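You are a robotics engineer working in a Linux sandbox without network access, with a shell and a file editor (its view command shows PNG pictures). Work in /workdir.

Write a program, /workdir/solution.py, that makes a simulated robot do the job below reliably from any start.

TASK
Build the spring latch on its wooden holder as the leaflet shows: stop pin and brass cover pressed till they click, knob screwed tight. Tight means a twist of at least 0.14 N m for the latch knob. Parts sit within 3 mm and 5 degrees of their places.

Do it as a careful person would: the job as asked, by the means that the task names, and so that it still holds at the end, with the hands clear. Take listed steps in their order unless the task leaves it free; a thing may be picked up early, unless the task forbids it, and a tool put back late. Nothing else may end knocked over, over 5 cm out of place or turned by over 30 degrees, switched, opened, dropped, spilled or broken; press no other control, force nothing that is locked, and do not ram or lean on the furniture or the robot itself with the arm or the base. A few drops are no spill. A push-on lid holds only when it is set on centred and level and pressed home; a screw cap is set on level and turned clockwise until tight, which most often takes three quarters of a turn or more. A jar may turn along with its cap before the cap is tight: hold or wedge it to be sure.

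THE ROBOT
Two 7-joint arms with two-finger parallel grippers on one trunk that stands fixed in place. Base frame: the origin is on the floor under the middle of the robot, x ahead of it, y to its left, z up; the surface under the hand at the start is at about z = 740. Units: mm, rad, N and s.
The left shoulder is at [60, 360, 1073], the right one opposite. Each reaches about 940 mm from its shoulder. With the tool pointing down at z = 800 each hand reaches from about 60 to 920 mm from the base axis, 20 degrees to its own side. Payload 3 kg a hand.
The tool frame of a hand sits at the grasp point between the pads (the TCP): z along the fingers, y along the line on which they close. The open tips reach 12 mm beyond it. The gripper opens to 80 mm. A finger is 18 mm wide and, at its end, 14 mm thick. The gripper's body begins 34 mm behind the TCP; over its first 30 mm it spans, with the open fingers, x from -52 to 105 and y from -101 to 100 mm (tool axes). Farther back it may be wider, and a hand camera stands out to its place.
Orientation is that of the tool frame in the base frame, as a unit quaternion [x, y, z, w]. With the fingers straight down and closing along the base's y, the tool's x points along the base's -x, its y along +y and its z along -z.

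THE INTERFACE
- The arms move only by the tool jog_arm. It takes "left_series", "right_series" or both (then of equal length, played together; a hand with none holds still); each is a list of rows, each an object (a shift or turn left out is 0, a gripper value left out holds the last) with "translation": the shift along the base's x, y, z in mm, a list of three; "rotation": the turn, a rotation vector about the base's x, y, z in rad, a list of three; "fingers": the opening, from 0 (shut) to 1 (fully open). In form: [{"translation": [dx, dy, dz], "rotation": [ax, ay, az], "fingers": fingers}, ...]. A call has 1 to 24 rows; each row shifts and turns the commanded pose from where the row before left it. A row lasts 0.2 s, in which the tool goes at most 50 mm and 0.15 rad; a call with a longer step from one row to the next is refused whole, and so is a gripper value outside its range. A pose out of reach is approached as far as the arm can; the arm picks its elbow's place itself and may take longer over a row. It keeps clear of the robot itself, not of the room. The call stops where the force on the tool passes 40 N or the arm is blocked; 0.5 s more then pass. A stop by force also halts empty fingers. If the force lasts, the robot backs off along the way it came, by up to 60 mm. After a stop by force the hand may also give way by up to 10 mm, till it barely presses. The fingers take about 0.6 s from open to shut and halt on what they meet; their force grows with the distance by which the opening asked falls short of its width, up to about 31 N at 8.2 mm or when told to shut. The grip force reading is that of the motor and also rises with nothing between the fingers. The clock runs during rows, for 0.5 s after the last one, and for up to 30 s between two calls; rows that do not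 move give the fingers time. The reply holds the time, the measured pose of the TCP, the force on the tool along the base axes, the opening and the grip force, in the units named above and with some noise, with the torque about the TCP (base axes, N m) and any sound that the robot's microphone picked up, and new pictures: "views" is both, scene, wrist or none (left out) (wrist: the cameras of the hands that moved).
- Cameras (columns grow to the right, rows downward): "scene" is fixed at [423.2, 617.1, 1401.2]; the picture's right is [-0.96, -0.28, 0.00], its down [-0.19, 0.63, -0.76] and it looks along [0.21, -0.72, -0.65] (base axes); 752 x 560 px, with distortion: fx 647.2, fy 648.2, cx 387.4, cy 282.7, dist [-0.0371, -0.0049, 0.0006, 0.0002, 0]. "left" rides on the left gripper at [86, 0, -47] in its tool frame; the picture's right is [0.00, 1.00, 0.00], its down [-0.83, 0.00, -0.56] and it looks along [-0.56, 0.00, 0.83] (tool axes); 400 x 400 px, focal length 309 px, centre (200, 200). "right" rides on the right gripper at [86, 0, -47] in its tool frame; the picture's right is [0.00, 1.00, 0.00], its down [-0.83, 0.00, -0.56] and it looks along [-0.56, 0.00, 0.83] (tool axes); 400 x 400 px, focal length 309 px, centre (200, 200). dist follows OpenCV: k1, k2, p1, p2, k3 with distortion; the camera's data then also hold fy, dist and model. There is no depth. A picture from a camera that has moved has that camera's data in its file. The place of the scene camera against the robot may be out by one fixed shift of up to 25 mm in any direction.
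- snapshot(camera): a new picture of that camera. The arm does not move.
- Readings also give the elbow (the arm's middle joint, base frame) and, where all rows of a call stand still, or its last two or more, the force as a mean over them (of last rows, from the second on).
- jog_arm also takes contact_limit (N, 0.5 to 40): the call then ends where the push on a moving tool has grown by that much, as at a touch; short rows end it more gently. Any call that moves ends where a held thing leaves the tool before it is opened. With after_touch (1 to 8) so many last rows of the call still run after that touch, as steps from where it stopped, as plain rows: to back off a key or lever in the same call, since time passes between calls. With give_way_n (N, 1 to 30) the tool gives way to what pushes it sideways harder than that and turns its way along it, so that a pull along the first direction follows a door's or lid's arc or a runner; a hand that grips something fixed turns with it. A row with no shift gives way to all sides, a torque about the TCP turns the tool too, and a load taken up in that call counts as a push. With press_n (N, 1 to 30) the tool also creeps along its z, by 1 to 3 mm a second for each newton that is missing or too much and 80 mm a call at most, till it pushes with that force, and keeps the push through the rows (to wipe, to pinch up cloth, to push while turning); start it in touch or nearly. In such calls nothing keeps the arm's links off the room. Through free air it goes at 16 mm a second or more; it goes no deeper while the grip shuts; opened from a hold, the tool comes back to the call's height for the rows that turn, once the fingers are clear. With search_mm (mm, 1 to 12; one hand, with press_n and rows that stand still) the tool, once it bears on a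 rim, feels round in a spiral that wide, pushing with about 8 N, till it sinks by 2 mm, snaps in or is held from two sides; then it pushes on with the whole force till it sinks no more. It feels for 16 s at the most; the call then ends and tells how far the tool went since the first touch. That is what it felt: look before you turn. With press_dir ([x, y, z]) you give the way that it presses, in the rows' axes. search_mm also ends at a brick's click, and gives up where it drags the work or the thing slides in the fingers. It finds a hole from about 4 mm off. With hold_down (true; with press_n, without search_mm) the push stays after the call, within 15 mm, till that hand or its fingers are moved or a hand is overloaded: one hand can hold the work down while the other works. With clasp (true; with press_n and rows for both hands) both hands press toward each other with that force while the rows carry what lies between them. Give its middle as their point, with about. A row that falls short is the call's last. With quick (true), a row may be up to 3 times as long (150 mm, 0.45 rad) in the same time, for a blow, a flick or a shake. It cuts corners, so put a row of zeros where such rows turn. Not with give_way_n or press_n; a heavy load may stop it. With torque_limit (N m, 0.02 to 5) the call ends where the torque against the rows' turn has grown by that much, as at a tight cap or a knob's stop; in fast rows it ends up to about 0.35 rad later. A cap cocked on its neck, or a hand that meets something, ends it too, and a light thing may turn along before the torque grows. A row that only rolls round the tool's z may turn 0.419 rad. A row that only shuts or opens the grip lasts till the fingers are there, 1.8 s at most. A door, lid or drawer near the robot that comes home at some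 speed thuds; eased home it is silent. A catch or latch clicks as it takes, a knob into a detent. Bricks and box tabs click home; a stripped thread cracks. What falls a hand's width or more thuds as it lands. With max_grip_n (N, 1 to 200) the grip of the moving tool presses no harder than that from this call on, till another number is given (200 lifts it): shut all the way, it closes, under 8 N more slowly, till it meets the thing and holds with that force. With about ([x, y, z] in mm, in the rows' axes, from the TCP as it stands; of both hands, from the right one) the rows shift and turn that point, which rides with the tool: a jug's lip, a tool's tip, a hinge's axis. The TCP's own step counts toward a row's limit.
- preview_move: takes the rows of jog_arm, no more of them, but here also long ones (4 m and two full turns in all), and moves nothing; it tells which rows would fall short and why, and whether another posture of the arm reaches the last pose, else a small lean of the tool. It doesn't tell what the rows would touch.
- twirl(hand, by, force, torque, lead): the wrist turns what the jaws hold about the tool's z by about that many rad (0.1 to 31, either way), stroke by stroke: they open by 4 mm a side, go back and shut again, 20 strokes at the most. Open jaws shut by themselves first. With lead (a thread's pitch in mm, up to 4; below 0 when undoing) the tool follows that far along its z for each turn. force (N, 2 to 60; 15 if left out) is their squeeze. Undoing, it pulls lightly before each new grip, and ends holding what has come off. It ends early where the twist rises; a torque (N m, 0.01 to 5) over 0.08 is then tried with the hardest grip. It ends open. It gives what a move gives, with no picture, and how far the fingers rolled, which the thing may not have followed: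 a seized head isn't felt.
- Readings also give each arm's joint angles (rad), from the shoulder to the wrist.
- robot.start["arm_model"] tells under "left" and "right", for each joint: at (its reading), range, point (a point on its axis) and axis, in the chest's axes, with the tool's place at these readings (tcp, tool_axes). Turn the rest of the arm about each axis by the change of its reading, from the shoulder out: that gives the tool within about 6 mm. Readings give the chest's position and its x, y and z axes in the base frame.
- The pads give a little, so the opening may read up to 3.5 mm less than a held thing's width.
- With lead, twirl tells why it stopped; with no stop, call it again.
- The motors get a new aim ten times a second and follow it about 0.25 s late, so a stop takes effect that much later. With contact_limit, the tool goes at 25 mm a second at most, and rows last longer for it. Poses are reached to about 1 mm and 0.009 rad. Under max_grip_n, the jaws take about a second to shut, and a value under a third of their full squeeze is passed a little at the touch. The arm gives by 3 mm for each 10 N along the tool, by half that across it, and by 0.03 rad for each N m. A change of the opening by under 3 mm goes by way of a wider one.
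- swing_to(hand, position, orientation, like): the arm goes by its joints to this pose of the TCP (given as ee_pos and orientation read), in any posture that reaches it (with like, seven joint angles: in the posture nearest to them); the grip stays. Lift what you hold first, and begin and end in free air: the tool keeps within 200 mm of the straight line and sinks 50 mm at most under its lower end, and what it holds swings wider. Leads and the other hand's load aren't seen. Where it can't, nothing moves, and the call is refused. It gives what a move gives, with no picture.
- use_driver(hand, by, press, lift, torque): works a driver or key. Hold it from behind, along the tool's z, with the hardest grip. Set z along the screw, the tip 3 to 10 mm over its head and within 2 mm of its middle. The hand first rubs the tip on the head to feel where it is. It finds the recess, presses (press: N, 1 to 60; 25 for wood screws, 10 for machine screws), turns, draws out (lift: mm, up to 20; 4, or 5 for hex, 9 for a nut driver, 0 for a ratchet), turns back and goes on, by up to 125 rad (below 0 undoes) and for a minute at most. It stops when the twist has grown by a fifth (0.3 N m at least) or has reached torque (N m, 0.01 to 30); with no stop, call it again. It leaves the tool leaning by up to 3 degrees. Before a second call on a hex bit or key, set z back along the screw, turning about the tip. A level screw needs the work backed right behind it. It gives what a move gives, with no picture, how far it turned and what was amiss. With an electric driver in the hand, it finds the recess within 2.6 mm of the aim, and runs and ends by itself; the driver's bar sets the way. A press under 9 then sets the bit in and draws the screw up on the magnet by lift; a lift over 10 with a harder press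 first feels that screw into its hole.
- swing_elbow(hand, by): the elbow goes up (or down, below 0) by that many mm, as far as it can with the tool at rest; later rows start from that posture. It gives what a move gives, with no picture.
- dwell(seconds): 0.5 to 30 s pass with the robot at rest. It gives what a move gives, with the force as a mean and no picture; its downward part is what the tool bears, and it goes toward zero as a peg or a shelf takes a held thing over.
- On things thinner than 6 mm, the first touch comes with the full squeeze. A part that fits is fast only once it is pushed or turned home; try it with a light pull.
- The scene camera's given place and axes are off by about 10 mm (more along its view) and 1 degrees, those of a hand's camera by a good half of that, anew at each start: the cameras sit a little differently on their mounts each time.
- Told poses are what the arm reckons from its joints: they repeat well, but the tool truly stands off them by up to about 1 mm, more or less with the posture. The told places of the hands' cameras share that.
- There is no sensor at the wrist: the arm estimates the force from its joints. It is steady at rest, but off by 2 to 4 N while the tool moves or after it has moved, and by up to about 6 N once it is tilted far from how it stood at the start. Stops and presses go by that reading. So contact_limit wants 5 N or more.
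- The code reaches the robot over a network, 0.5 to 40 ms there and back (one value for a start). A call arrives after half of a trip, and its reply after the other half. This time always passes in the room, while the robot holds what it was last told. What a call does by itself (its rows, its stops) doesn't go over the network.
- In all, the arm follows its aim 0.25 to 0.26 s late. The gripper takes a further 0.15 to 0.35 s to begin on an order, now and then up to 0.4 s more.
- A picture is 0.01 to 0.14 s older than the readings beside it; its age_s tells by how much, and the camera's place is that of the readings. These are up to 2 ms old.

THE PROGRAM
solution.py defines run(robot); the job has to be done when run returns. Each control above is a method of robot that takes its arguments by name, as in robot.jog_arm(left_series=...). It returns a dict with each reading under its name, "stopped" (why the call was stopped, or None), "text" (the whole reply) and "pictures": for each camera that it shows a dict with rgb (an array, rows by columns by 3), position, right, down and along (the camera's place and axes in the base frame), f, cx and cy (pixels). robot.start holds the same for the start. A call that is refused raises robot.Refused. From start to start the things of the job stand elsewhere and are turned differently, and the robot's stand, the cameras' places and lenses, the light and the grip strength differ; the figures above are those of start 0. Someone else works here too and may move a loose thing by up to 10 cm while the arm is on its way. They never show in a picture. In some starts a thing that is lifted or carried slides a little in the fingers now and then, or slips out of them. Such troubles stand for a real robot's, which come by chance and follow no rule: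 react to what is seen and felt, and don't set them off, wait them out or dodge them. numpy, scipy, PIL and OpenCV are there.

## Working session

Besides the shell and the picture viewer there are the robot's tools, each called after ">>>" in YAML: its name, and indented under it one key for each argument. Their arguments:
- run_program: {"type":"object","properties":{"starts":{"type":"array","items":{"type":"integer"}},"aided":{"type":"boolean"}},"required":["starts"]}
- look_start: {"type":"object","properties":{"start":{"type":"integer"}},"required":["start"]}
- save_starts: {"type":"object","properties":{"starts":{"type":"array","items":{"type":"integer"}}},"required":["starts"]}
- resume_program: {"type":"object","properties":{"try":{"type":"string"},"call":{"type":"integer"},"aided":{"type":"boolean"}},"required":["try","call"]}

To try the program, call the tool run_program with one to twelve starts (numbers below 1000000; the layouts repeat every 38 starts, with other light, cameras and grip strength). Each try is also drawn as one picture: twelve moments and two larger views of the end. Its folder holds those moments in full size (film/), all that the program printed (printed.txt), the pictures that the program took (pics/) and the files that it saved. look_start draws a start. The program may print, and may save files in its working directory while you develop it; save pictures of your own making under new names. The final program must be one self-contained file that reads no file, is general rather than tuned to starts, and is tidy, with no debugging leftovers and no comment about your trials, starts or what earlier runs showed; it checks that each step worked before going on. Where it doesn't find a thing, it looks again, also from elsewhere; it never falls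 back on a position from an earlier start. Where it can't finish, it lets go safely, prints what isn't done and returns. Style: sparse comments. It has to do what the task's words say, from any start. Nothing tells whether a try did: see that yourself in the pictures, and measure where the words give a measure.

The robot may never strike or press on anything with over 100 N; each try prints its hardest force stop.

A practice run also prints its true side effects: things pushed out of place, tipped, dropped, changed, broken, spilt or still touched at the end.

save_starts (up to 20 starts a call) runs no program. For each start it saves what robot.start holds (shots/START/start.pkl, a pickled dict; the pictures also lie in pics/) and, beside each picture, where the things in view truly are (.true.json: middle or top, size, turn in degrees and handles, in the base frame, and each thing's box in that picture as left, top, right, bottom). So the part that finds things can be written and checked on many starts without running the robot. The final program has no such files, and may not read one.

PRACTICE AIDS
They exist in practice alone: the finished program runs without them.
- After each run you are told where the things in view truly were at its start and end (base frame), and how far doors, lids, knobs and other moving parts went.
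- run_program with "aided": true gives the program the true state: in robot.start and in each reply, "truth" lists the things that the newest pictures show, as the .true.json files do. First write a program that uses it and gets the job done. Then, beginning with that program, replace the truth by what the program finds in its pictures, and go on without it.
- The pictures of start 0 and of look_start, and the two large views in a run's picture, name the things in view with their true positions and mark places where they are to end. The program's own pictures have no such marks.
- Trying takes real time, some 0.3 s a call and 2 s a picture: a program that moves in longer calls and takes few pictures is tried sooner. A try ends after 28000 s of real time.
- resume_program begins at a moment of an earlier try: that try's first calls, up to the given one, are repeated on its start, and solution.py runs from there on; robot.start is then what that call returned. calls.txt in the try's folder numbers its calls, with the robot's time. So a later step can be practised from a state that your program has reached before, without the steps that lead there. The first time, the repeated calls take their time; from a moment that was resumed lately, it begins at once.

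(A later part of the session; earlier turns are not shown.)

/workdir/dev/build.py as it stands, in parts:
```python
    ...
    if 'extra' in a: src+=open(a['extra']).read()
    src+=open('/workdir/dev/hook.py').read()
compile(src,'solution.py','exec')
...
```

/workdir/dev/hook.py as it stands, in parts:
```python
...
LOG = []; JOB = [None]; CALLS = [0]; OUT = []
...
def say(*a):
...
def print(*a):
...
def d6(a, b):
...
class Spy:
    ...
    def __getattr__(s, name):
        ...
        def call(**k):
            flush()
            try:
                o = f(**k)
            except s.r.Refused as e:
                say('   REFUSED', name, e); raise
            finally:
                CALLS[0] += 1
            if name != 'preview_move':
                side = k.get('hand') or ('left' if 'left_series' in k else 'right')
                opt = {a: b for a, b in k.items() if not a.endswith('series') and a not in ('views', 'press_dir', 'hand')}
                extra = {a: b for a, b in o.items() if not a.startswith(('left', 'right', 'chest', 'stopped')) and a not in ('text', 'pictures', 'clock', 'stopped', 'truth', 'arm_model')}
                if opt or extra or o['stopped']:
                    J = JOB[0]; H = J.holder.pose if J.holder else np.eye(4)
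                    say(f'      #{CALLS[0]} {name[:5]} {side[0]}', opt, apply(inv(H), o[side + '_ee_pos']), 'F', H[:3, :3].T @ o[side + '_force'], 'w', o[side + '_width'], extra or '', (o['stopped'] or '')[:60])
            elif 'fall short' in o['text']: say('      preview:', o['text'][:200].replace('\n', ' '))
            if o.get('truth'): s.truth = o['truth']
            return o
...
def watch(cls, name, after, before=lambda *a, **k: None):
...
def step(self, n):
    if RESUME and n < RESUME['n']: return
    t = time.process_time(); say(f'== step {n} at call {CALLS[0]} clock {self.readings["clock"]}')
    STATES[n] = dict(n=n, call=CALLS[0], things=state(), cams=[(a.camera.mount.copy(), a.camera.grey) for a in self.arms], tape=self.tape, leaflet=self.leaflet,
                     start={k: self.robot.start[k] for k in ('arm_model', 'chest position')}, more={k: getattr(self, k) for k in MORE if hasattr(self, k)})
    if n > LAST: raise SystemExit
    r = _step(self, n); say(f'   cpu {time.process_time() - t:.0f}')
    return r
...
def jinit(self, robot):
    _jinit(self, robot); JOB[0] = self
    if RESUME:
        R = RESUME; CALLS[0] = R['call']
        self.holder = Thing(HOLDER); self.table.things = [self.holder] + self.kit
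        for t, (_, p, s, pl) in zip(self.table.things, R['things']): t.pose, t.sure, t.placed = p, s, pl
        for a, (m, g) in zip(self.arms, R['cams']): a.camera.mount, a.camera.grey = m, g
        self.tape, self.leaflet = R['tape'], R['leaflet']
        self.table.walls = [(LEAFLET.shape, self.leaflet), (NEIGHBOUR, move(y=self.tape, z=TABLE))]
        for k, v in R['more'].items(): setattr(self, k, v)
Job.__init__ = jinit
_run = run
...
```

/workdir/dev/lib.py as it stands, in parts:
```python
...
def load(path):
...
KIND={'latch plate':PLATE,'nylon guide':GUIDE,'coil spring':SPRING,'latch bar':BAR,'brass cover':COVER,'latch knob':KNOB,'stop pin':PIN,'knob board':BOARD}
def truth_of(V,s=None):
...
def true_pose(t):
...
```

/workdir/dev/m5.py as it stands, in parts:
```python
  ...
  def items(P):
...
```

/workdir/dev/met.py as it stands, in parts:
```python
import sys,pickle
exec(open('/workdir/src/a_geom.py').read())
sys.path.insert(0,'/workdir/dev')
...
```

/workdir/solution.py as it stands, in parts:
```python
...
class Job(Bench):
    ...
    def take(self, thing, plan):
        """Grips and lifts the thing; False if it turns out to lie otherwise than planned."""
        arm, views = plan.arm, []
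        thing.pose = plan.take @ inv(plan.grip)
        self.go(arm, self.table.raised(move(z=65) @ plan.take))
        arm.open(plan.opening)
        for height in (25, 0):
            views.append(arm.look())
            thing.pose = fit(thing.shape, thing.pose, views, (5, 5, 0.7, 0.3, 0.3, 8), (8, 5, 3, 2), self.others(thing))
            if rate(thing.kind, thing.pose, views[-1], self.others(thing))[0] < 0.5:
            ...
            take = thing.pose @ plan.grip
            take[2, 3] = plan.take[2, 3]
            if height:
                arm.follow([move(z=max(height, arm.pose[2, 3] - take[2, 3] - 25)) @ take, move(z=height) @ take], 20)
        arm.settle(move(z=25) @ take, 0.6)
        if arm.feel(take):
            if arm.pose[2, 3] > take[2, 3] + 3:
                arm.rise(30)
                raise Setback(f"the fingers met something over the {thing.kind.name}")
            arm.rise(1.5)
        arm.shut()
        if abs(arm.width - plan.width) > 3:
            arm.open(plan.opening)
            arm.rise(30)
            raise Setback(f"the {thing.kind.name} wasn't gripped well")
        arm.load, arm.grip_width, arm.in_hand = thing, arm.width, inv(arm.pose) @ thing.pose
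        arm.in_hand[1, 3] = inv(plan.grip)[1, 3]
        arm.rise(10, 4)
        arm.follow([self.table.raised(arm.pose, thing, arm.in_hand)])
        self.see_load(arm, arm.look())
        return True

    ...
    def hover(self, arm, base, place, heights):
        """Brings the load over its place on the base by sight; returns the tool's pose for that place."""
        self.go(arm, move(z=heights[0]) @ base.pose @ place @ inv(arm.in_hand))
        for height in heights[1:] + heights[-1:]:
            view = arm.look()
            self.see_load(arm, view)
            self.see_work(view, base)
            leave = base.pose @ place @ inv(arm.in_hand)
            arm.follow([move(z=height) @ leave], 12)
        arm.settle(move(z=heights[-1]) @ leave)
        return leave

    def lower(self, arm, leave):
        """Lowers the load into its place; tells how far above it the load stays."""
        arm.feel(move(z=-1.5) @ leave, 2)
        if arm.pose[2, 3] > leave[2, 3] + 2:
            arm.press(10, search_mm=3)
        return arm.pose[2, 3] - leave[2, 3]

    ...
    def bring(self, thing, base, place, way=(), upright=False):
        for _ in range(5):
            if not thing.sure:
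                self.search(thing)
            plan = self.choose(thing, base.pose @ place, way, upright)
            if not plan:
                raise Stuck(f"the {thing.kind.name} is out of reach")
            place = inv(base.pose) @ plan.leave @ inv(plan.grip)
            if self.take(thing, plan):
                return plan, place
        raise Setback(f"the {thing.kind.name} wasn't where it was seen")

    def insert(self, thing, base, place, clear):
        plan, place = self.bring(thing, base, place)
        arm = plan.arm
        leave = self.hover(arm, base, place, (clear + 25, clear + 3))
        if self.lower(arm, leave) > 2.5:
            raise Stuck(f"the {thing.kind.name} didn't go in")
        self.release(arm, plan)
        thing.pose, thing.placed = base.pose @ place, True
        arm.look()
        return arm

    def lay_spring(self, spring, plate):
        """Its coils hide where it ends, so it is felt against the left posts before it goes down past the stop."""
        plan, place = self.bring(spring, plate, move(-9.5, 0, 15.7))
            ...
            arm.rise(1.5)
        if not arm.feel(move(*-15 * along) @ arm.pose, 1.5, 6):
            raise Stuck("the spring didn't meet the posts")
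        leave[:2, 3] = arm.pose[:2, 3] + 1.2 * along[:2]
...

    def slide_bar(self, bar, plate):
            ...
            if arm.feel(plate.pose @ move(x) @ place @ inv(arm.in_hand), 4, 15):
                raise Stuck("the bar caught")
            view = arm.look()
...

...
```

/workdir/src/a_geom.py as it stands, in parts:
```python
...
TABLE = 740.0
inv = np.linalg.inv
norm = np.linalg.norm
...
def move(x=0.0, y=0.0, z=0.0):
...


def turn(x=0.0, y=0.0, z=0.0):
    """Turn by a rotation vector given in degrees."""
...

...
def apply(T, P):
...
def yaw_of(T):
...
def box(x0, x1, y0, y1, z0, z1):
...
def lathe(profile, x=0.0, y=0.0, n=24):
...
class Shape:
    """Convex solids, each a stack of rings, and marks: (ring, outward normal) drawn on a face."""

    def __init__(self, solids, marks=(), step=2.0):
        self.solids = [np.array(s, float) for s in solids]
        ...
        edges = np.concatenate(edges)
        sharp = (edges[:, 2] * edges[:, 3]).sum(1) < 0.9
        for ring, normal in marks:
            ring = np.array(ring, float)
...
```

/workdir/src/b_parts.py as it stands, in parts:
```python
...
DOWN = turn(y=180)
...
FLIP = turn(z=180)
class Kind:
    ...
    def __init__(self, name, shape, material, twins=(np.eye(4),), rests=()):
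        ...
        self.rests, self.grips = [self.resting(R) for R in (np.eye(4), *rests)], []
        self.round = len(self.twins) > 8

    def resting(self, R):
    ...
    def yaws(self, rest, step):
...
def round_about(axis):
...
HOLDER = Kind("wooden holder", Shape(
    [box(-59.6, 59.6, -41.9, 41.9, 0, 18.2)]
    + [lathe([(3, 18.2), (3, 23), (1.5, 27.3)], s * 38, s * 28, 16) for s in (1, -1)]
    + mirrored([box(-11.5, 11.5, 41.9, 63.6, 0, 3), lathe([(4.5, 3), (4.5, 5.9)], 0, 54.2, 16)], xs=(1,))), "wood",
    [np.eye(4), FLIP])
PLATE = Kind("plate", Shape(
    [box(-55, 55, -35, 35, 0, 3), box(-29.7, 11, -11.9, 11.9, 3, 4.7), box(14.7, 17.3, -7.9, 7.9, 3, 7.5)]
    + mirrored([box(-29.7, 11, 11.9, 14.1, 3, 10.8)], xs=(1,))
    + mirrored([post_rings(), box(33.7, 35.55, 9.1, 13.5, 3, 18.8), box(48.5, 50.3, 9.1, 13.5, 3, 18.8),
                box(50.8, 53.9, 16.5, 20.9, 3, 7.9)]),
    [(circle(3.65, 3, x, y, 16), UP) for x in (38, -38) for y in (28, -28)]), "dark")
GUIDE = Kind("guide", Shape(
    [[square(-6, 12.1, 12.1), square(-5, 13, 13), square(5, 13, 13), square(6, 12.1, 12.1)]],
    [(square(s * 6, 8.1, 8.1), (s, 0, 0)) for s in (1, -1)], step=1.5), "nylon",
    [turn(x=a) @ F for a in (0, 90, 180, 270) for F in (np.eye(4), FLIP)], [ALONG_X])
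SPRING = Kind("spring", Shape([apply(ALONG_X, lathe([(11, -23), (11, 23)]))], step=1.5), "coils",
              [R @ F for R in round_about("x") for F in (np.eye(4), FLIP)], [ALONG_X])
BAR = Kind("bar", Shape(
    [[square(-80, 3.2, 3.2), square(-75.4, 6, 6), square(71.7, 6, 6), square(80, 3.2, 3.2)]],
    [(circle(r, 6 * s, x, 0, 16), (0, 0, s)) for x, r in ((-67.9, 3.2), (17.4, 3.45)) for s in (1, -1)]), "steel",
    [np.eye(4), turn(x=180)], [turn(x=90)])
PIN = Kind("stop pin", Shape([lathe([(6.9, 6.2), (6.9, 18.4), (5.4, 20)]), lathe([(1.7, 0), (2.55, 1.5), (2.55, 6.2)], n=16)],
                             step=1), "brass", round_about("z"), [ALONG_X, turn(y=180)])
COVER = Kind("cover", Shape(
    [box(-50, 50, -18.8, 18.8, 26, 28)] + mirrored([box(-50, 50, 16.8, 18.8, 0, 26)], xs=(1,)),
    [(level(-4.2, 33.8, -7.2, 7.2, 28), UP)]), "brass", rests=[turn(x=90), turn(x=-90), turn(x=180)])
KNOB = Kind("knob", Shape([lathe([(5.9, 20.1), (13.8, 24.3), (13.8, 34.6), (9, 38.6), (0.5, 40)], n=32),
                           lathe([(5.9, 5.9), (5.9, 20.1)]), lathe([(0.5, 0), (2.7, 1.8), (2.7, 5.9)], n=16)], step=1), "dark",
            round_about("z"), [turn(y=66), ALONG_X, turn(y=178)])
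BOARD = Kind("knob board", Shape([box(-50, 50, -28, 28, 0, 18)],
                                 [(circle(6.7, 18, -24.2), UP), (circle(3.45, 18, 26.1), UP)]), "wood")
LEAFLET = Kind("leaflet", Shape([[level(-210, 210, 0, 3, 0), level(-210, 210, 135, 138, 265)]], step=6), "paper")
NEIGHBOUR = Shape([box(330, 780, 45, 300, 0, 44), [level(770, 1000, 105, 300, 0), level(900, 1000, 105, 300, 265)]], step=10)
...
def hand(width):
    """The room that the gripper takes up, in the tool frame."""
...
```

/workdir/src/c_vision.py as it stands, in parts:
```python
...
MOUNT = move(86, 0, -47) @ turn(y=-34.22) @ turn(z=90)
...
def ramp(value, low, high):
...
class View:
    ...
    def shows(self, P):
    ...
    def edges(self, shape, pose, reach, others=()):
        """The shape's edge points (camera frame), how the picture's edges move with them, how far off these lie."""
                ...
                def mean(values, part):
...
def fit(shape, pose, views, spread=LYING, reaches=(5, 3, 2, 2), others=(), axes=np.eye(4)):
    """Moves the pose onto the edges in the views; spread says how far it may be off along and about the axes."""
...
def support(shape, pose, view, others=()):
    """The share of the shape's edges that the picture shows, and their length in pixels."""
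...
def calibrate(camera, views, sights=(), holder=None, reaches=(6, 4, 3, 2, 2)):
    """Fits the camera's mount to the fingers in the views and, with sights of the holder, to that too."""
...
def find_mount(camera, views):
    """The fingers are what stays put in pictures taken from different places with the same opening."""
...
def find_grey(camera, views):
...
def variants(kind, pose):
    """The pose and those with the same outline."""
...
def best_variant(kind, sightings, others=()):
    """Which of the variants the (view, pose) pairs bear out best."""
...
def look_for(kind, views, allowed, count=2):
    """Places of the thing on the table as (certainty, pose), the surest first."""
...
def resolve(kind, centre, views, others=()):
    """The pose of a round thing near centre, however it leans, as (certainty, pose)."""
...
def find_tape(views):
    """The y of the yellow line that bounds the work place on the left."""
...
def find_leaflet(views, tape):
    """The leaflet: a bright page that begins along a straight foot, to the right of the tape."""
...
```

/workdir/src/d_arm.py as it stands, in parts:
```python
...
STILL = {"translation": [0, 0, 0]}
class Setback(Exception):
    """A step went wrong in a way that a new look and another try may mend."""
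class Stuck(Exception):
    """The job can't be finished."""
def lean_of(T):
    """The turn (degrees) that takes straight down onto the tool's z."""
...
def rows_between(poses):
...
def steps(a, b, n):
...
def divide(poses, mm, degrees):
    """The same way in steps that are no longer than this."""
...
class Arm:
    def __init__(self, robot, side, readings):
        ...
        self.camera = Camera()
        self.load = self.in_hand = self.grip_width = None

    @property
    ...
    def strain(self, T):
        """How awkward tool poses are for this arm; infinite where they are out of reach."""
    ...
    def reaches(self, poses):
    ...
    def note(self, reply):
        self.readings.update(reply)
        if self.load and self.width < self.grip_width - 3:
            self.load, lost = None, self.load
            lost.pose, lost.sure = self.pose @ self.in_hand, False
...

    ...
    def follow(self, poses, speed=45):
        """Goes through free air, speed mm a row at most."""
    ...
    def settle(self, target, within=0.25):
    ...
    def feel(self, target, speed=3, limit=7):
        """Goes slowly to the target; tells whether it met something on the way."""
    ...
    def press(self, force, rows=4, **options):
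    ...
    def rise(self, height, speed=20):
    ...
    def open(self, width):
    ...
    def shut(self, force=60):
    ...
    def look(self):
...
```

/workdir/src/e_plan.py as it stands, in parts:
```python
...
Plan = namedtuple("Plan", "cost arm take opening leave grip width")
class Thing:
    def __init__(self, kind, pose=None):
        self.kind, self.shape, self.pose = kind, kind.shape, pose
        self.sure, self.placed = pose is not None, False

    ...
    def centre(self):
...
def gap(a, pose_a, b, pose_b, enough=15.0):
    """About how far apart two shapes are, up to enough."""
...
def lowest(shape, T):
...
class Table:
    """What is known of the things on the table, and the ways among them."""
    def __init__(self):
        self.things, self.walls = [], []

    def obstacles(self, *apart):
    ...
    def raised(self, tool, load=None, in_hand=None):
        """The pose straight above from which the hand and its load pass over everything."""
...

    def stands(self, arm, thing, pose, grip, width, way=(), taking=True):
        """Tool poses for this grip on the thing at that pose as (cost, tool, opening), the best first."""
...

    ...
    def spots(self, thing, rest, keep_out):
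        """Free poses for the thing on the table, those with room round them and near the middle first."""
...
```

```bash
cd /workdir && python - <<'EOF'
p='/workdir/src/a_geom.py'; s=open(p).read()
s=s.replace("def __init__(self, solids, marks=(), step=2.0):","def __init__(self, solids, marks=(), step=2.0, creases=True):")
s=s.replace("sharp = (edges[:, 2] * edges[:, 3]).sum(1) < 0.9\n","sharp = ((edges[:, 2] * edges[:, 3]).sum(1) < 0.9) & creases\n")
open(p,'w').write(s)
p='/workdir/src/b_parts.py'; s=open(p).read()
s=s.replace('''lathe([(0.5, 0), (2.7, 1.8), (2.7, 5.9)], n=16)], step=1), "dark",
            round_about("z"), [''','''lathe([(0.5, 0), (2.7, 1.8), (2.7, 5.9)], n=16)],
                          step=1, creases=False), "dark", round_about("z"), [''')
open(p,'w').write(s)

p='/workdir/src/e_plan.py'; s=open(p).read()
s=s[:s.index('    def stands(')]+'''    def spots(self, thing, rests, keep_out):
        """Free poses for the thing on the table, those with room round them and near the middle first."""
        obstacles = self.obstacles(thing) + keep_out
        low, high = self.bounds
        P = np.array([(x, y, TABLE + 3) for x in np.arange(low[0], high[0], 10) for y in np.arange(low[1], high[1], 10)])
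        room = np.min([shape.distance(apply(inv(pose), P)) for shape, pose in obstacles]
                      + [(P[:, :2] - low).min(1), (high - P[:, :2]).min(1)], 0)
        cost = norm(P[:, :2] - (560, 0), axis=1) / 200 + norm(P - thing.centre, axis=1) / 600 - np.minimum(room - thing.shape.radius, 45) / 20
        places = []
        for _ in range(6):
            places.append(P[cost.argmin(), :2])
            cost[norm(P[:, :2] - places[-1], axis=1) < 70] = np.inf
        for rest, place in itertools.product(rests, places):
            for yaw in thing.kind.yaws(rest, 30):
                pose = move(*place, TABLE) @ turn(z=yaw) @ rest
                corners = apply(pose, thing.shape.corners)[:, :2]
                if (corners > low).all() and (corners < high).all() and all(gap(thing.shape, pose, *o) > 10 for o in obstacles):
                    yield pose


class Holds:
    """The grips with which the arms can hold a thing at one pose and along a way of offsets from it."""

    def __init__(self, table, arms, thing, pose, way=(), upright=False):
        self.table, self.arms, self.thing, self.way, self.known = table, arms, thing, (np.eye(4), *way), {}
        self.grips = thing.kind.grips
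        grips = np.array([grip for _, grip, _ in self.grips])
        self.tools = pose @ np.array(thing.kind.twins) @ grips[:, None]
        floor = np.array([lowest(hand(width + 8), tools) for (_, _, width), tools in zip(self.grips, self.tools)]) - TABLE
        bad = (floor < 0.6) | (abs(self.tools[..., 2, 1]) > 0.1) | (upright & (grips[:, None, 2, 2] > -0.999))
        self.cost = np.array([np.max([arm.strain(offset @ self.tools) for offset in self.way], 0) for arm in arms])
        self.cost[:, bad] = np.inf
        if any(gap(thing.shape, offset @ pose, t.shape, t.pose) < 4 for offset in way for t in table.loose(thing)):
            self.cost[:] = np.inf

    def stands(self, a, g):
        """(cost, tool, opening) for that arm and grip, the best first."""
        if (a, g) not in self.known:
            cost, width, found = self.cost[a, g], self.grips[g][2], []
            for k in np.argsort(cost)[:np.isfinite(cost).sum()]:
                if len(found) > 2 and cost[k] > found[0][0] + 0.5:
                    break
                for extra, least in ((12, 2.5), (6, 0.4)):
                    room = min(self.table.room(self.arms[a], offset @ self.tools[g, k], width + extra, self.thing) for offset in self.way)
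                    if room > least:
                        found.append((cost[k] + 0.5 * (extra < 12) + ramp(room, 4, 0), self.tools[g, k], width + extra))
                        break
                    if room < -5:
                        break
                found.sort(key=lambda f: f[0])
            self.known[a, g] = found[:3]
        return self.known[a, g]

    def plans(self, goal, slack=0.7):
        """Ways to take the thing here and leave it at the goal's pose, the best first."""
        bound = self.cost.min(2) + goal.cost.min(2) + [cost for cost, _, _ in self.grips]
        found = []
        for k in np.argsort(bound, axis=None)[:np.isfinite(bound).sum()]:
            a, g = np.unravel_index(k, bound.shape)
            if found and bound[a, g] > found[0].cost + slack:
                break
            cost, grip, width = self.grips[g]
            if self.stands(a, g):
                found += [Plan(cost + c + d, self.arms[a], take, opening, leave, grip, width)
                          for (c, take, opening), (d, leave, _) in itertools.product(self.stands(a, g), goal.stands(a, g))]
                found.sort(key=lambda plan: plan.cost)
        return found
'''
s=s.replace('''        self.things, self.walls = [], []
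''','''        self.things, self.walls, self.bounds = [], [], None

    def loose(self, *apart):
        return [t for t in self.things if t not in apart and t.pose is not None and not t.placed and t.kind is not BOARD]
''')
open(p,'w').write(s)
p='/workdir/src/d_arm.py'; s=open(p).read()
s=s.replace('''        self.load = self.in_hand = self.grip_width = None
''','''        self.load = self.in_hand = self.grip_width = self.taken_at = None
        self.clicked = False
''')
s=s.replace('''        self.readings.update(reply)
        if self.load and''','''        self.readings.update(reply)
        self.clicked |= any(sound in str(reply.get("heard")) for sound in ("snap", "click"))
        if self.load and''')
open(p,'w').write(s)
EOF
cat > src/f_job.py <<'EOF'


# ---------------------------------------------------------------- knowing the table

SURVEY = ((450, 300, -100, 50), (450, 100, -300, 50), (690, 100, -300, 80), (690, 300, -100, 80))
KIT = (BOARD, PLATE, COVER, BAR, KNOB, GUIDE, GUIDE, PIN, SPRING)


class Bench:
    """The two arms and what they have seen."""

    def __init__(self, robot):
        self.robot, self.readings = robot, dict(robot.start)
        self.arms = [Arm(robot, side, self.readings) for side in ("left", "right")]
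        self.table = Table()
        self.holder, self.kit = Thing(HOLDER), [Thing(kind) for kind in KIT]
        self.table.things = [self.holder] + self.kit
        self.tape = self.leaflet = None

    def others(self, thing):
        return [(t.shape, t.pose) for t in self.table.things if t is not thing and t.sure]

    def make_way(self, arm):
        self.park(self.arms[arm is self.arms[0]])

    def go(self, arm, pose):
        self.make_way(arm)
        self.travel(arm, pose)

    def travel(self, arm, pose):
        route = self.table.route(arm, arm.pose, pose, arm.load, arm.in_hand)
        if not route:
            raise Setback("the leaflet is in the way")
        arm.follow(route)

    def park(self, arm):
        home = move(430, 360 * arm.sign, 1000) @ DOWN
        if norm(arm.pose[:3, 3] - home[:3, 3]) > 10:
            self.travel(arm, home)

    def survey(self, shift=(0, 0, 0)):
        views = []
        for x, *ys, width in SURVEY:
            goals = [move(*shift) @ move(x, y, 975) @ DOWN for y in ys]
            n = max(len(divide([arm.pose, goal], 45, 8)) for arm, goal in zip(self.arms, goals))
            series = {arm.side + "_series": [dict(row, fingers=width / 80) for row in rows_between(steps(arm.pose, goal, n))]
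                      + [STILL] * 2 for arm, goal in zip(self.arms, goals)}
            reply = self.robot.jog_arm(**series, views="wrist")
            self.readings.update(reply)
            views += [arm.view(reply["pictures"][arm.side]) for arm in self.arms]
        return views

    def get_bearings(self):
        """Finds how the cameras sit, the holder, the bounds of the work place and the parts."""
        views = []
        for shift in ((0, 0, 0), (-30, 40, -20), (-20, -50, 10)):
            views += self.survey(shift)
            own = [[v for v in views if v.camera is arm.camera] for arm in self.arms]
            quality = [find_mount(arm.camera, seen) for arm, seen in zip(self.arms, own)]
            for arm, seen in zip(self.arms, own):
                find_grey(arm.camera, seen)
            self.tape = find_tape(views)
            found = look_for(HOLDER, views, lambda P: (P[:, 0] > 400) & (P[:, 1] < self.tape - 50))
            if min(quality) > 0.35 and found and found[0][0] > 0.55:
                break
        else:
            raise Stuck("the holder wasn't found")
        pose = found[0][1]
        self.holder.pose, self.holder.sure, self.holder.placed = pose if yaw_of(pose) < 0 else pose @ FLIP, True, True
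        self.leaflet = find_leaflet(views, self.tape) @ move(y=-5)
        self.table.walls = [(LEAFLET.shape, self.leaflet), (NEIGHBOUR, move(y=self.tape, z=TABLE))]
        for arm, seen in zip(self.arms, own):
            self.tune(arm, seen)
        self.take_stock(views)
        P = np.vstack([apply(t.pose, t.shape.corners)[:, :2] for t in self.table.things if t.sure])
        self.table.bounds = P.min(0), np.array([P[:, 0].max(), self.tape - 25])

    def tune(self, arm, views):
        """Refines a camera's mount by close looks at the holder."""
        def refine():
            sights = [v for v in views if v.shows(apply(self.holder.pose, HOLDER.shape.corners)).mean() > 0.5]
            self.holder.pose = calibrate(arm.camera, views, sights, self.holder.pose)

        refine()
        for k in range(3):
            views.append(self.look_at(self.holder.centre, 85, [arm], views[len(views) - k:]))
        refine()

    def look_at(self, point, height, arms=None, unlike=()):
        """A view of the point from whichever side a hand gets to best, other than those of the given views."""
        options = [(arm.strain(tool) + back / 40 + norm(tool[:3, 3] - arm.pose[:3, 3]) / 600, arm, tool)
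                   for arm, yaw, back in itertools.product(arms or self.arms, range(0, 360, 20), (0, 30, 60, 100))
                   for tool in [move(*point[:2], TABLE + height) @ turn(z=yaw) @ move(54 - 0.68 * height - back) @ DOWN]]
        for cost, arm, tool in sorted(options, key=lambda o: o[0] + sum(max(0, o[2][:3, 0] @ v.tool[:3, 0] - 0.4) * 6 for v in unlike)):
            if np.isfinite(cost) and self.table.room(arm, tool, 80) > 8 and self.table.route(arm, arm.pose, tool):
                self.go(arm, tool)
                if arm.width < 75:
                    arm.open(80)
                return arm.look()
        raise Setback("no hand gets near enough to look")

    def in_work_place(self, P):
        x, y, _ = apply(inv(self.leaflet), P).T
        return (P[:, 0] > 330) & (P[:, 0] < 980) & (P[:, 1] < self.tape + 30) & ((y < 15) | (abs(x) > 210))

    def take_stock(self, views):
        """Looks in the views for the things whose places aren't known."""
        for kind in dict.fromkeys(t.kind for t in self.kit if not t.sure):
            for sure, pose in look_for(kind, views, self.in_work_place, 3):
                wanted = [t for t in self.kit if t.kind is kind and not t.sure]
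                on_tape = kind.material != "dark" and abs(apply(pose, kind.shape.centre)[1] - self.tape) < 15
                if wanted and sure > (0.7 if on_tape else 0.55) and self.in_work_place(pose[None, :3, 3])[0] and all(
                        gap(kind.shape, pose, *other) > -2 for other in self.others(None)):
                    wanted[0].pose, wanted[0].sure, wanted[0].known = pose, True, False

    def doubt(self, views):
        """Marks the loose things that the views don't show where they were."""
        for thing in self.table.loose(*(arm.load for arm in self.arms)):
            others = self.others(thing)
            rates = [rate(thing.kind, fit(thing.shape, thing.pose, [v], (2, 2, 0.5, 0.3, 0.3, 2), (4, 3, 2), others), v, others)[0]
                     for v in views if thing.sure and v.shows(apply(thing.pose, thing.shape.corners)).all()]
            if rates and max(rates) < 0.4:
                thing.sure = False

    def inspect(self, thing):
        """Makes out from two sides how the thing lies."""
        views = [self.look_at(thing.centre, 75 if thing.kind.round else 110)]
        views.append(self.look_at(thing.centre, 75 if thing.kind.round else 110, unlike=views))
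        if thing.kind.round:
            sure, pose = resolve(thing.kind, thing.centre, views, self.others(thing))
            thing.pose, thing.sure = (pose, True) if sure > 0.5 else (thing.pose, False)
        else:
            thing.sure = False
            self.take_stock(views)
        thing.known = thing.sure

    def search(self, thing):
        """Looks for a thing round where it was last, then over the whole table."""
        for shift in (None, (0, 0, 0), (-30, 60, -60), (-40, -60, -60)):
            if shift:
                for arm in self.arms:
                    self.park(arm)
                views = self.survey(shift)
            else:
                views = [] if thing.pose is None else [self.look_at(thing.centre, 200)]
            self.doubt(views)
            self.take_stock(views)
            if thing.sure:
                self.inspect(thing)
            if thing.sure:
                return
        raise Stuck(f"the {thing.kind.name} wasn't found")
EOF
cat > src/g_job.py <<'EOF'


# ---------------------------------------------------------------- handling

class Hands(Bench):
    """Taking things and setting them down."""

    def holds(self, thing, pose, way=(), upright=False):
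        return Holds(self.table, self.arms, thing, pose, way, upright)

    def choose(self, here, goal):
        for plan in here.plans(goal)[:8]:
            self.make_way(plan.arm)
            there = self.table.route(plan.arm, plan.arm.pose, plan.take)
            on = self.table.route(plan.arm, plan.take, goal.way[-1] @ plan.leave, here.thing, inv(plan.grip))
            if there and on and plan.arm.reaches(there + on + [plan.leave]):
                return plan
        return None

    def take(self, thing, plan):
        """Grips and lifts the thing; False if it turns out to lie otherwise than planned."""
        arm, views, others = plan.arm, [], self.others(thing)
        thing.pose = planned = plan.take @ inv(plan.grip)
        self.go(arm, self.table.raised(move(z=65) @ plan.take))
        arm.open(plan.opening)
        for height in (25, 0):
            views.append(arm.look())
            thing.pose = fit(thing.shape, thing.pose, views, (5, 5, 0.7, 0.3, 0.3, 8), (8, 5, 3, 2), others)
            if rate(thing.kind, thing.pose, views[-1], others)[0] < thing.kind.plain:
                thing.sure = False
                return False
            turned = best_variant(thing.kind, [(view, thing.pose) for view in views], others)
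            if turned or norm(thing.pose[:3, 3] - planned[:3, 3]) > 6:
                thing.pose = variants(thing.kind, thing.pose)[turned]
                return False
            take = thing.pose @ plan.grip
            take[2, 3] = plan.take[2, 3]
            if height:
                self.doubt(views)
                arm.follow([move(z=max(height, arm.pose[2, 3] - take[2, 3] - 25)) @ take, move(z=height) @ take], 20)
        arm.settle(move(z=25) @ take, 0.6)
        if arm.feel(take):
            if arm.pose[2, 3] > take[2, 3] + 3:
                raise Setback(f"the fingers met something over the {thing.kind.name}")
            arm.rise(1.5)
        arm.shut()
        if abs(arm.width - plan.width) > 3:
            arm.open(plan.opening)
            raise Setback(f"the {thing.kind.name} wasn't gripped well")
        arm.load, arm.grip_width, arm.taken_at, arm.in_hand = thing, arm.width, thing.pose, inv(arm.pose) @ thing.pose
        arm.in_hand[1, 3] = inv(plan.grip)[1, 3]
        thing.known = False
        arm.rise(10, 4)
        arm.follow([self.table.raised(arm.pose, thing, arm.in_hand)])
        self.see_load(arm, arm.look())
        return True

    def see_load(self, arm, view):
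        thing = arm.load
        thing.pose = view.tool @ arm.in_hand
        thing.pose = fit(thing.shape, thing.pose, [view], (0.7, 0.7, 0.7, 1, 2, 2), (8, 5, 3, 2), axes=view.tool)
        arm.in_hand = inv(view.tool) @ thing.pose

    def see_work(self, view, base):
        """Refits the holder with all that is on it, then the thing that the next part goes onto."""
        if base.placed:
            change = fit(HOLDER.shape, self.holder.pose, [view], (1.5, 1.5, 0.7, 0.2, 0.2, 0.5), (6, 4, 3, 2),
                         self.others(self.holder)) @ inv(self.holder.pose)
            for thing in self.table.things:
                if thing.placed:
                    thing.pose = change @ thing.pose
        if base is not self.holder:
            base.pose = fit(base.shape, base.pose, [view], (1, 1, 0.3, 0.2, 0.2, 0.7), (6, 4, 3, 2), self.others(base))

    def hover(self, arm, base, place, heights):
        """Brings the load over its place on the base by sight; returns the tool's pose for that place."""
        self.go(arm, move(z=heights[0]) @ base.pose @ place @ inv(arm.in_hand))
        for height in heights[1:] + heights[-1:]:
            view = arm.look()
            self.see_load(arm, view)
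            self.see_work(view, base)
            leave = base.pose @ place @ inv(arm.in_hand)
            arm.follow([move(z=height) @ leave], 12)
        arm.settle(move(z=heights[-1]) @ leave)
        return leave

    def lower(self, arm, leave, rim=2.2):
        """Lowers the load into its place, feeling round if it stays on a rim; tells how far above the place it ends."""
        arm.feel(move(z=-1.5) @ leave, 2)
        if arm.pose[2, 3] > leave[2, 3] + rim:
            arm.press(9, search_mm=2)
        return arm.pose[2, 3] - leave[2, 3]

    def release(self, arm):
        thing = arm.load
        thing.pose = arm.pose @ arm.in_hand
        arm.open(arm.grip_width + 6)
        arm.rise(30, 10)

    def put_down(self, arm, pose):
        """Sets the load down at a pose on the table."""
        thing = arm.load
        self.go(arm, move(z=20) @ pose @ inv(arm.in_hand))
        self.see_load(arm, arm.look())
        leave = pose @ inv(arm.in_hand)
        arm.feel(move(z=max(-1.5, TABLE - lowest(hand(arm.width), leave))) @ leave, 2.5, 6)
        self.release(arm)
        thing.pose, thing.sure = pose, not thing.kind.round or thing.kind is SPRING

    def stages(self, thing):
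        """Poses to which the thing can be moved, to be out of the way or to be gripped anew."""
        kind, board = thing.kind, self.kit[0]
        rests = kind.rests[:1]
        if kind in (PIN, KNOB):
            rests = kind.rests[1:-1] + [kind.resting(turn(y=105))] + rests
        if kind is KNOB and board.sure and norm(thing.pose[:2, 3] - (board.pose @ SOCKET)[:2, 3]) > 10:
            yield board.pose @ SOCKET
        yield from self.table.spots(thing, rests, [(WORK_ROOM, self.holder.pose)])

    def shift(self, thing, goal=None):
        """Moves the thing to a free spot: if possible, one from which it can be brought to the goal."""
        here, options = self.holds(thing, thing.pose), []
        for pose in self.stages(thing):
            there = self.holds(thing, pose)
            if here.plans(there, 0):
                onward = not goal or there.plans(goal, 0)
                options.insert(0 if onward else len(options), (pose, there))
                if onward:
                    break
        for pose, there in options[:4]:
            plan = self.choose(here, there)
            if plan:
                break
        else:
            return False
        if self.take(thing, plan):
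            arm, board, pose = plan.arm, self.kit[0], plan.leave @ inv(plan.grip)
            if lowest(thing.shape, pose) < TABLE + 5:
                self.put_down(arm, pose)
            else:
                place = inv(board.pose) @ pose
                if self.lower(arm, self.hover(arm, board, place, (30, 10)), 3) > 3:
                    raise Setback("the knob didn't go into its board")
                self.release(arm)
                thing.pose, thing.known = board.pose @ place, True
        return True

    def bring(self, thing, base, place, way=(), upright=False):
        """Takes the thing so that it can go to its place on the base; returns the arm and the place as it suits the grip."""
        for _ in range(10):
            if not thing.sure:
                self.search(thing)
            elif thing.kind in (PIN, KNOB) and thing.pose[2, 2] < 0.99 and not thing.known:
                self.inspect(thing)
                continue
            pose = base.pose @ place
            goal = self.holds(thing, pose, way, upright)
            plan = self.choose(self.holds(thing, thing.pose), goal)
            if plan:
                fitting = inv(base.pose) @ plan.leave @ inv(plan.grip)
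                if self.take(thing, plan):
                    return plan.arm, fitting
            elif not thing.known:
                self.inspect(thing)
            elif not goal.plans(goal, 0):
                self.clear(thing, [offset @ pose for offset in goal.way])
            elif not self.shift(thing, goal):
                self.clear(thing, [thing.pose])
        raise Setback(f"the {thing.kind.name} couldn't be taken")

    def clear(self, thing, poses):
        """Moves away the loose thing that lies nearest to the thing at these poses."""
        def distance(other):
            return min(gap(thing.shape, pose, other.shape, other.pose, 110) for pose in poses)

        for other in sorted(self.table.loose(thing), key=distance):
            if distance(other) < 110:
                if not (other.sure and other.known):
                    return self.inspect(other) if other.sure else self.search(other)
                if self.shift(other):
                    return None
        raise Stuck(f"the {thing.kind.name} is out of reach")


# ---------------------------------------------------------------- the job

class Job(Hands):
    def verify(self, arm, thing, base, place):
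        thing.pose, thing.placed = base.pose @ place, True
        view = arm.look()
        self.see_work(view, base)
        thing.pose = fit(thing.shape, thing.pose, [view], (1, 1, 1, 2, 2, 2), (6, 4, 3, 2), self.others(thing))
        return view

    def insert(self, thing, base, place, clear):
        arm, place = self.bring(thing, base, place)
        for _ in range(3):
            if self.lower(arm, self.hover(arm, base, place, (clear + 25, clear + 3))) < 2.5:
                self.release(arm)
                return self.verify(arm, thing, base, place)
        raise Setback(f"the {thing.kind.name} didn't go in")

    def snap_in(self, thing, base, place, clear):
        arm, place = self.bring(thing, base, place)
        for _ in range(3):
            leave = self.hover(arm, base, place, (clear + 25, clear + 3))
            arm.clicked = False
            arm.feel(move(z=-1.5) @ leave, 2)
            for force, options in ((12, {}), (14, {"search_mm": 2}), (22, {})):
                if not arm.clicked and (force < 20 or arm.pose[2, 3] < leave[2, 3] + 4.5):
                    arm.press(force, **options)
            if arm.clicked:
                arm.press(8)
                self.release(arm)
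                return self.verify(arm, thing, base, place)
        raise Setback(f"the {thing.kind.name} didn't click")

    def lay_spring(self, spring, plate):
        """Its coils hide where it ends, so it is felt against the left posts before it goes down past the stop."""
        arm, place = self.bring(spring, plate, move(-9.5, 0, 15.7))
        along = plate.pose[:3, 0]
        leave = move(*-7.5 * along) @ self.hover(arm, plate, move(7.5) @ place, (45, 20))
        if arm.feel(move(*7.5 * along) @ move(z=5) @ leave, 2, 5):
            arm.rise(1.5)
        if not arm.feel(move(*-16 * along) @ arm.pose, 1.5, 6):
            raise Setback("the spring didn't meet the posts")
        leave[:2, 3] = arm.pose[:2, 3] + 1.2 * along[:2]
        arm.settle(move(z=5) @ leave)
        arm.feel(move(z=-1.5) @ leave, 2)
        if arm.pose[2, 3] > leave[2, 3] + 2.2:
            raise Setback("the spring didn't go in")
        self.release(arm)
        self.verify(arm, spring, plate, place)

    def slide_bar(self, bar, plate):
        way = [move(*plate.pose[:3, 0] * d) for d in (40, 80, 130)]
        arm, place = self.bring(bar, plate, move(5.2, 0, 16), way)
        self.hover(arm, plate, move(130) @ place, (30, 0))
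        for x in (100, 65, 30, 0):
            if arm.feel(plate.pose @ move(x) @ place @ inv(arm.in_hand), 4, 15):
                raise Stuck("the bar caught")
        arm.settle(plate.pose @ place @ inv(arm.in_hand), 0.7)
        self.release(arm)
        self.verify(arm, bar, plate, place)

    def screw(self, knob, bar):
        arm, place = self.bring(knob, bar, move(17.4, 0, 0.1), upright=True)
        leave = self.hover(arm, bar, place, (35, 18))
        arm.feel(leave, 2)
        arm.press(6)
        arm.look()
        arm.load = None
        for _ in range(5):
            say(arm.note(self.robot.twirl(hand=arm.side, by=6, force=15, torque=0.2, lead=1))["text"])
            arm.look()
        arm.rise(30)
        self.verify(arm, knob, bar, place)

    def recover(self):
        for arm in self.arms:
            try:
                arm.follow([self.table.raised(arm.pose, arm.load, arm.in_hand)], 10)
                if arm.load:
                    self.put_down(arm, arm.taken_at)
            except Setback:
                continue

    def step(self, n):
        _, plate, cover, bar, knob, first, second, pin, spring = self.kit
        if n == 0:
            self.get_bearings()
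        if n == 1:
            self.insert(plate, self.holder, move(z=18.2), 9)
        if n == 2:
            self.insert(first, plate, move(-42, 0, 16), 16)
        if n == 3:
            self.insert(second, plate, move(42, 0, 16), 16)
        if n == 4:
            self.lay_spring(spring, plate)
        if n == 5:
            self.slide_bar(bar, plate)
        if n == 6:
            self.snap_in(pin, bar, move(-67.9, 0, -0.2), 6.5)
        if n == 7:
            self.snap_in(cover, plate, move(z=3), 26)
        if n == 8:
            self.screw(knob, bar)


def run(robot):
    job = Job(robot)
    for n in range(9):
        for _ in range(4):
            try:
                job.step(n)
                break
            except Setback:
                job.recover()
        else:
            raise Stuck("too many setbacks")
EOF
python - <<'EOF'
p='/workdir/src/b_parts.py'; s=open(p).read()
s=s.replace("        self.round = len(self.twins) > 8\n","        self.round, self.plain = len(self.twins) > 8, 0.45\n")
s=s.replace('''
LEANS =''','''WORK_ROOM = Shape([box(-100, 100, -75, 75, 0, 60), box(0, 235, -35, 35, 0, 60)], step=10)
SOCKET = move(26.1, 0, 12.1)

LEANS =''',1)
open(p,'w').write(s)
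p='/workdir/src/e_plan.py'; s=open(p).read()
s=s.replace("self.sure, self.placed = pose is not None, False","self.sure, self.known, self.placed = pose is not None, False, False")
open(p,'w').write(s)
p='/workdir/dev/hook.py'; s=open(p).read()
s=s.replace("more={k: getattr(self, k) for k in MORE if hasattr(self, k)})","bounds=self.table.bounds)")
s=s.replace("        for k, v in R['more'].items(): setattr(self, k, v)\n","        self.table.bounds = R.get('bounds', (np.array([450., -250]), np.array([800., 300])))\n")
s=s.replace("        self.holder = Thing(HOLDER); self.table.things = [self.holder] + self.kit\n","")
s=s.replace("H = J.holder.pose if J.holder else np.eye(4)","H = J.holder.pose if J.holder.sure else np.eye(4)")
s=s.replace("    STATES[n] = dict(","    STATES[n] = STATES.get(n) or dict(")
s=s.replace("opt = {a: b for a, b in k.items() if","opt = {a[:6]: b for a, b in k.items() if")
s=s.replace("(o['stopped'] or '')[:60])","(o['stopped'] or '').split('):')[-1][:30])")
open(p,'w').write(s)
EOF
cat > dev/watch.py <<'EOF'
def _pl(b, r, J, here, goal):
    t = here.thing
    say('  plan', t.kind.name, t.centre, 'tilt', round(np.degrees(np.arccos(np.clip(t.pose[2, 2], -1, 1)))), r and (round(r.cost, 1), r.arm.side, 'lean', lean_of(r.take)[:2], lean_of(r.leave)[:2], 'yaw', round(yaw_of(r.take @ DOWN)), round(yaw_of(r.leave @ DOWN)), 'open', r.opening, 'at', r.grip[:3, 3], 'to', r.leave[:3, 3]))
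watch(Job, 'choose', _pl)
watch(Job, 'see_load', lambda b, r, J, a, v, *x, **k: say(f'    v{v.n} load moved', d6(np.eye(4), a.in_hand @ inv(b)), 'rate %.2f' % rate(a.load.kind, a.load.pose, v)[0]), lambda J, a, v, *x, **k: a.in_hand.copy())
watch(Job, 'see_work', lambda b, r, J, v, base: say(f'    v{v.n} holder moved', d6(b[0], J.holder.pose)[[0, 1, 2, 5]], 'base', d6(b[1], base.pose)[[0, 1, 2, 5]], 'sup %.2f %.2f' % tuple(support(t.shape, t.pose, v, J.others(t))[0] for t in (J.holder, base))), lambda J, v, base: (J.holder.pose.copy(), base.pose.copy()))
watch(Job, 'lower', lambda b, r, J, a, leave, *x, **k: say('    lowered', round(r, 1), 'off', J.holder.pose[:3, :3].T @ (a.pose[:3, 3] - leave[:3, 3])))
watch(Job, 'take', lambda b, r, J, t, p: say('    take', t.kind.name, r, 'moved', d6(b, t.pose if not r else p.arm.taken_at)[[0, 1, 2, 5]], 'rates', RATES[:]), lambda J, t, p: (RATES.clear(), p.take @ inv(p.grip))[1])
watch(Job, 'verify', lambda b, v, J, a, t, base, place: say(f'  VERIFY v{v.n}', t.kind.name, d6(base.pose @ place, t.pose), 'sup %.2f %d' % support(t.shape, t.pose, v, J.others(t))))
watch(Job, 'inspect', lambda b, r, J, t: say('  inspect', t.kind.name, t.sure, t.centre, 'tilt', round(np.degrees(np.arccos(np.clip(t.pose[2, 2], -1, 1)))), f'v{len(LOG) - 1}'))
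watch(Job, 'shift', lambda b, r, J, t, *a: say('  shift', t.kind.name, r, t.centre))
watch(Job, 'doubt', lambda b, r, J, v: [say('  doubt', t.kind.name, f'v{len(LOG) - 1}') for t, s in zip(J.kit, b) if s and not t.sure], lambda J, v: [t.sure for t in J.kit])
watch(Bench, 'tune', lambda b, r, J, a, v: say('  tune', a.side, d6(MOUNT, a.camera.mount).round(2), J.holder.pose[:3, 3], round(yaw_of(J.holder.pose), 2)))
watch(Bench, 'take_stock', lambda b, r, J, *a, **k: say('  stock', *[f'{t.kind.name}:{t.centre.round().astype(int) if t.sure else None}' for t, s in zip(J.kit, b) if not s]), lambda J, *a, **k: [t.sure for t in J.kit])
RATES = []; _rate = rate
def rate(*a):
    r = _rate(*a)
    if sys._getframe(1).f_code.co_name == 'take': RATES.append(round(r[0], 2))
    return r
EOF
cat > dev/t5.py <<'EOF'
exec(open('/workdir/dev/lib.py').read())
class Rb: start={'chest position':[0,0,1073],'arm_model':{'left':{'point':[[60,360,0]]},'right':{'point':[[60,-360,0]]}}}
import os
for s in eval(sys.argv[1]):
    J=Job(Rb); tb=J.table; f=f'/workdir/dev/lay{s%38}.pkl'
    if not os.path.exists(f):
        cams,V=survey(s); T=truth_of(V); tape=find_tape(V); L=find_leaflet(V,tape)@move(y=-5)
        H=look_for(HOLDER,V,lambda P:(P[:,0]>500)&(P[:,0]<850)&(abs(P[:,1])<250))[0][1]; H=H if yaw_of(H)<0 else H@FLIP
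        pickle.dump((H,tape,L,[(KIND[t['name']].name,true_pose(t)) for t in T if t['name'] in KIND]),open(f,'wb'))
    H,tape,L,T=pickle.load(open(f,'rb'))
    J.holder.pose,J.holder.sure,J.holder.placed=H,True,True
    for n,p in T:
        t=next(t for t in J.kit if t.kind.name==n and not t.sure); t.pose,t.sure=p,True
    tb.walls=[(LEAFLET.shape,L),(NEIGHBOUR,move(y=tape,z=TABLE))]
    P=np.vstack([apply(t.pose,t.shape.corners)[:,:2] for t in tb.things]); tb.bounds=P.min(0),np.array([P[:,0].max(),tape-25])
    print(s,H[:2,3].round(),L[:2,3].round(),round(yaw_of(L)))
    PL=H@move(z=18.2)
    for k,g in ((PLATE,move()),(GUIDE,move(-42,0,16)),(GUIDE,move(42,0,16)),(SPRING,move(-9.3,0,15.8)),(BAR,move(5.2,0,16)),(PIN,move(-62.7,0,15.6)),(COVER,move(z=3)),(KNOB,move(22.6,0,16))):
        th=next(t for t in tb.things if t.kind is k and not t.placed); t0=time.time()
        way=[move(*H[:3,0]*d) for d in (40,80,130)] if k is BAR else []
        here,goal=J.holds(th,th.pose),J.holds(th,PL@g,way,k is KNOB); P=here.plans(goal)
        if not P or P[0][0]>5 or time.time()-t0>2:
            msg=(round(P[0][0],1),P[0][1].side,lean_of(P[0][2])[:2].round(),P[0][3],P[0][6]) if P else ('NONE','take',bool(here.plans(here,0)),'goal',bool(goal.plans(goal,0)))
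            if not P and msg[2] and msg[4]:
                r=next((p[:3,3].round() for p in J.stages(th) for there in [J.holds(th,p)] if here.plans(there,0) and there.plans(goal,0)),None); msg+=('relay',r)
            print('   ',k.name,th.centre[:2],round(yaw_of(th.pose)),msg,round(time.time()-t0,1))
        th.pose=PL@g; th.placed=True
EOF
python dev/build.py; time python dev/t5.py "range(12)"
```

```text
0 [704. -20.] [901.  45.] -90
    spring [835. -35.] 177 (np.float64(7.6), 'right', array([ -1., -22.]), 33.6, 21.6) 0.1
    bar [605. -57.] 77 ('NONE', 'take', True, 'goal', False) 0.1
1 [758.  33.] [929.  87.] -84
    bar [635. 207.] -96 ('NONE', 'take', True, 'goal', False) 0.0
    knob [823. -90.] -79 ('NONE', 'take', True, 'goal', True, 'relay', array([ 620., -191.,  752.])) 0.3
2 [656.  31.] [816. -15.] -90
    cover [755. -56.] 93 ('NONE', 'take', False, 'goal', True) 2.0
3 [655. -21.] [822.  23.] -91
    spring [766. 277.] 160 (np.float64(5.1), 'left', array([ 4., 11.]), 27.6, 21.6) 0.3
4 [756.  81.] [920. 120.] -86
    spring [857.  -1.] -91 ('NONE', 'take', False, 'goal', True) 0.2
    bar [810. 225.] -3 ('NONE', 'take', True, 'goal', False) 0.0
    cover [724. -92.] -120 (np.float64(5.6), 'right', array([10., -6.]), 49.5, 37.5) 0.0
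5 [ 658. -120.] [857. -92.] -82
6 [602. -23.] [782. -21.] -88
    guide [628.  50.] 105 (np.float64(5.3), 'left', array([12.,  3.]), 31.5, 25.5) 0.4
7 [709.  26.] [868.  16.] -92
    bar [623. 264.] -80 ('NONE', 'take', True, 'goal', False) 0.0
8 [655. -19.] [850. -38.] -99
    plate [736. 143.] 103 (np.float64(5.4), 'left', array([-12.,  -3.]), 40.3, 28.3) 0.0
    bar [576.  47.] -136 ('NONE', 'take', True, 'goal', False) 0.0
9 [ 758. -118.] [ 959. -154.] -96
    plate [838.   3.] -72 ('NONE', 'take', False, 'goal', True) 0.0
10 [ 755. -117.] [ 948. -141.] -98
    plate [763.  77.] 110 ('NONE', 'take', True, 'goal', True, 'relay', array([719.,  65., 740.])) 0.0
    guide [717. -37.] -36 (np.float64(5.0), 'right', array([ 7., 10.]), 37.5, 25.5) 0.2
    bar [551. -80.] 78 ('NONE', 'take', True, 'goal', False) 0.0
    stop pin [ 895. -213.] -148 (np.float64(7.0), 'right', array([  1., -22.]), 25.5, 13.5) 0.5
11 [705.  79.] [891. 130.] -83
    guide [651.  51.] 32 ('NONE', 'take', False, 'goal', True) 0.8
    bar [495. 316.] 106 ('NONE', 'take', True, 'goal', False) 0.0
real	0m59.122s
user	1m9.752s
sys	0m1.218s
```

>>> run_program:
  starts: [0]

```text
start 0: the program ran to its end; ended at 909 s after 479 calls; force stops 0; side effects: none; picture: runs/026_start0/film.png
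truly, at the start (base frame, mm): latch plate middle [791.0, 122.0, 749.0], turned 50.0 degrees; nylon guide middle [746.0, 233.0, 753.0], turned -151.0 degrees; nylon guide middle [718.0, -124.0, 753.0], turned 13.0 degrees; coil spring middle [835.0, -35.0, 751.0], turned 177.0 degrees; latch bar middle [605.0, -57.0, 746.0], turned 77.0 degrees; brass cover middle [718.0, -231.0, 754.0], turned -152.0 degrees; latch knob middle [518.0, -52.0, 760.0], turned 59.0 degrees; stop pin middle [590.0, 84.0, 750.0], turned -145.0 degrees; knob board middle [570.0, -215.0, 749.0], turned -90.0 degrees; rubber buffer middle [640.0, 349.0, 769.0], turned -90.0 degrees; axle washer middle [690.0, 349.0, 770.0], turned -90.0 degrees; nylon wheel middle [548.0, 350.0, 749.0], turned -90.0 degrees; brass bush middle [740.0, 349.0, 773.0], turned -90.0 degrees; rubber buffer middle [640.0, 401.0, 769.0], turned -90.0 degrees; axle washer middle [690.0, 401.0, 770.0], turned -90.0 degrees; axle bolt middle [790.0, 349.0, 765.0], turned -70.0 degrees
truly, at the end (base frame, mm): latch plate middle [705.0, -20.0, 769.0], turned -91.0 degrees; nylon guide middle [706.0, 22.0, 776.0], turned 89.0 degrees; nylon guide middle [704.0, -62.0, 776.0], turned 89.0 degrees; coil spring middle [706.0, -11.0, 776.0], turned 89.0 degrees; latch bar middle [705.0, -11.0, 775.0], turned -92.0 degrees; brass cover middle [705.0, -20.0, 777.0], turned -91.0 degrees; latch knob middle [704.0, -46.0, 801.0], turned 127.0 degrees; stop pin middle [707.0, 57.0, 786.0], turned 168.0 degrees; knob board middle [570.0, -215.0, 749.0], turned -90.0 degrees; nylon wheel middle [548.0, 350.0, 749.0], turned -90.0 degrees; leaflet middle [999.0, 43.0, 873.0], turned -88.0 degrees; rubber buffer middle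 [640.0, 349.0, 769.0], turned -90.0 degrees; rubber buffer middle [640.0, 401.0, 769.0], turned -90.0 degrees; axle washer middle [690.0, 349.0, 770.0], turned -90.0 degrees; axle washer middle [690.0, 401.0, 770.0], turned -90.0 degrees; axle board middle [715.0, 375.0, 756.0], turned -90.0 degrees
```

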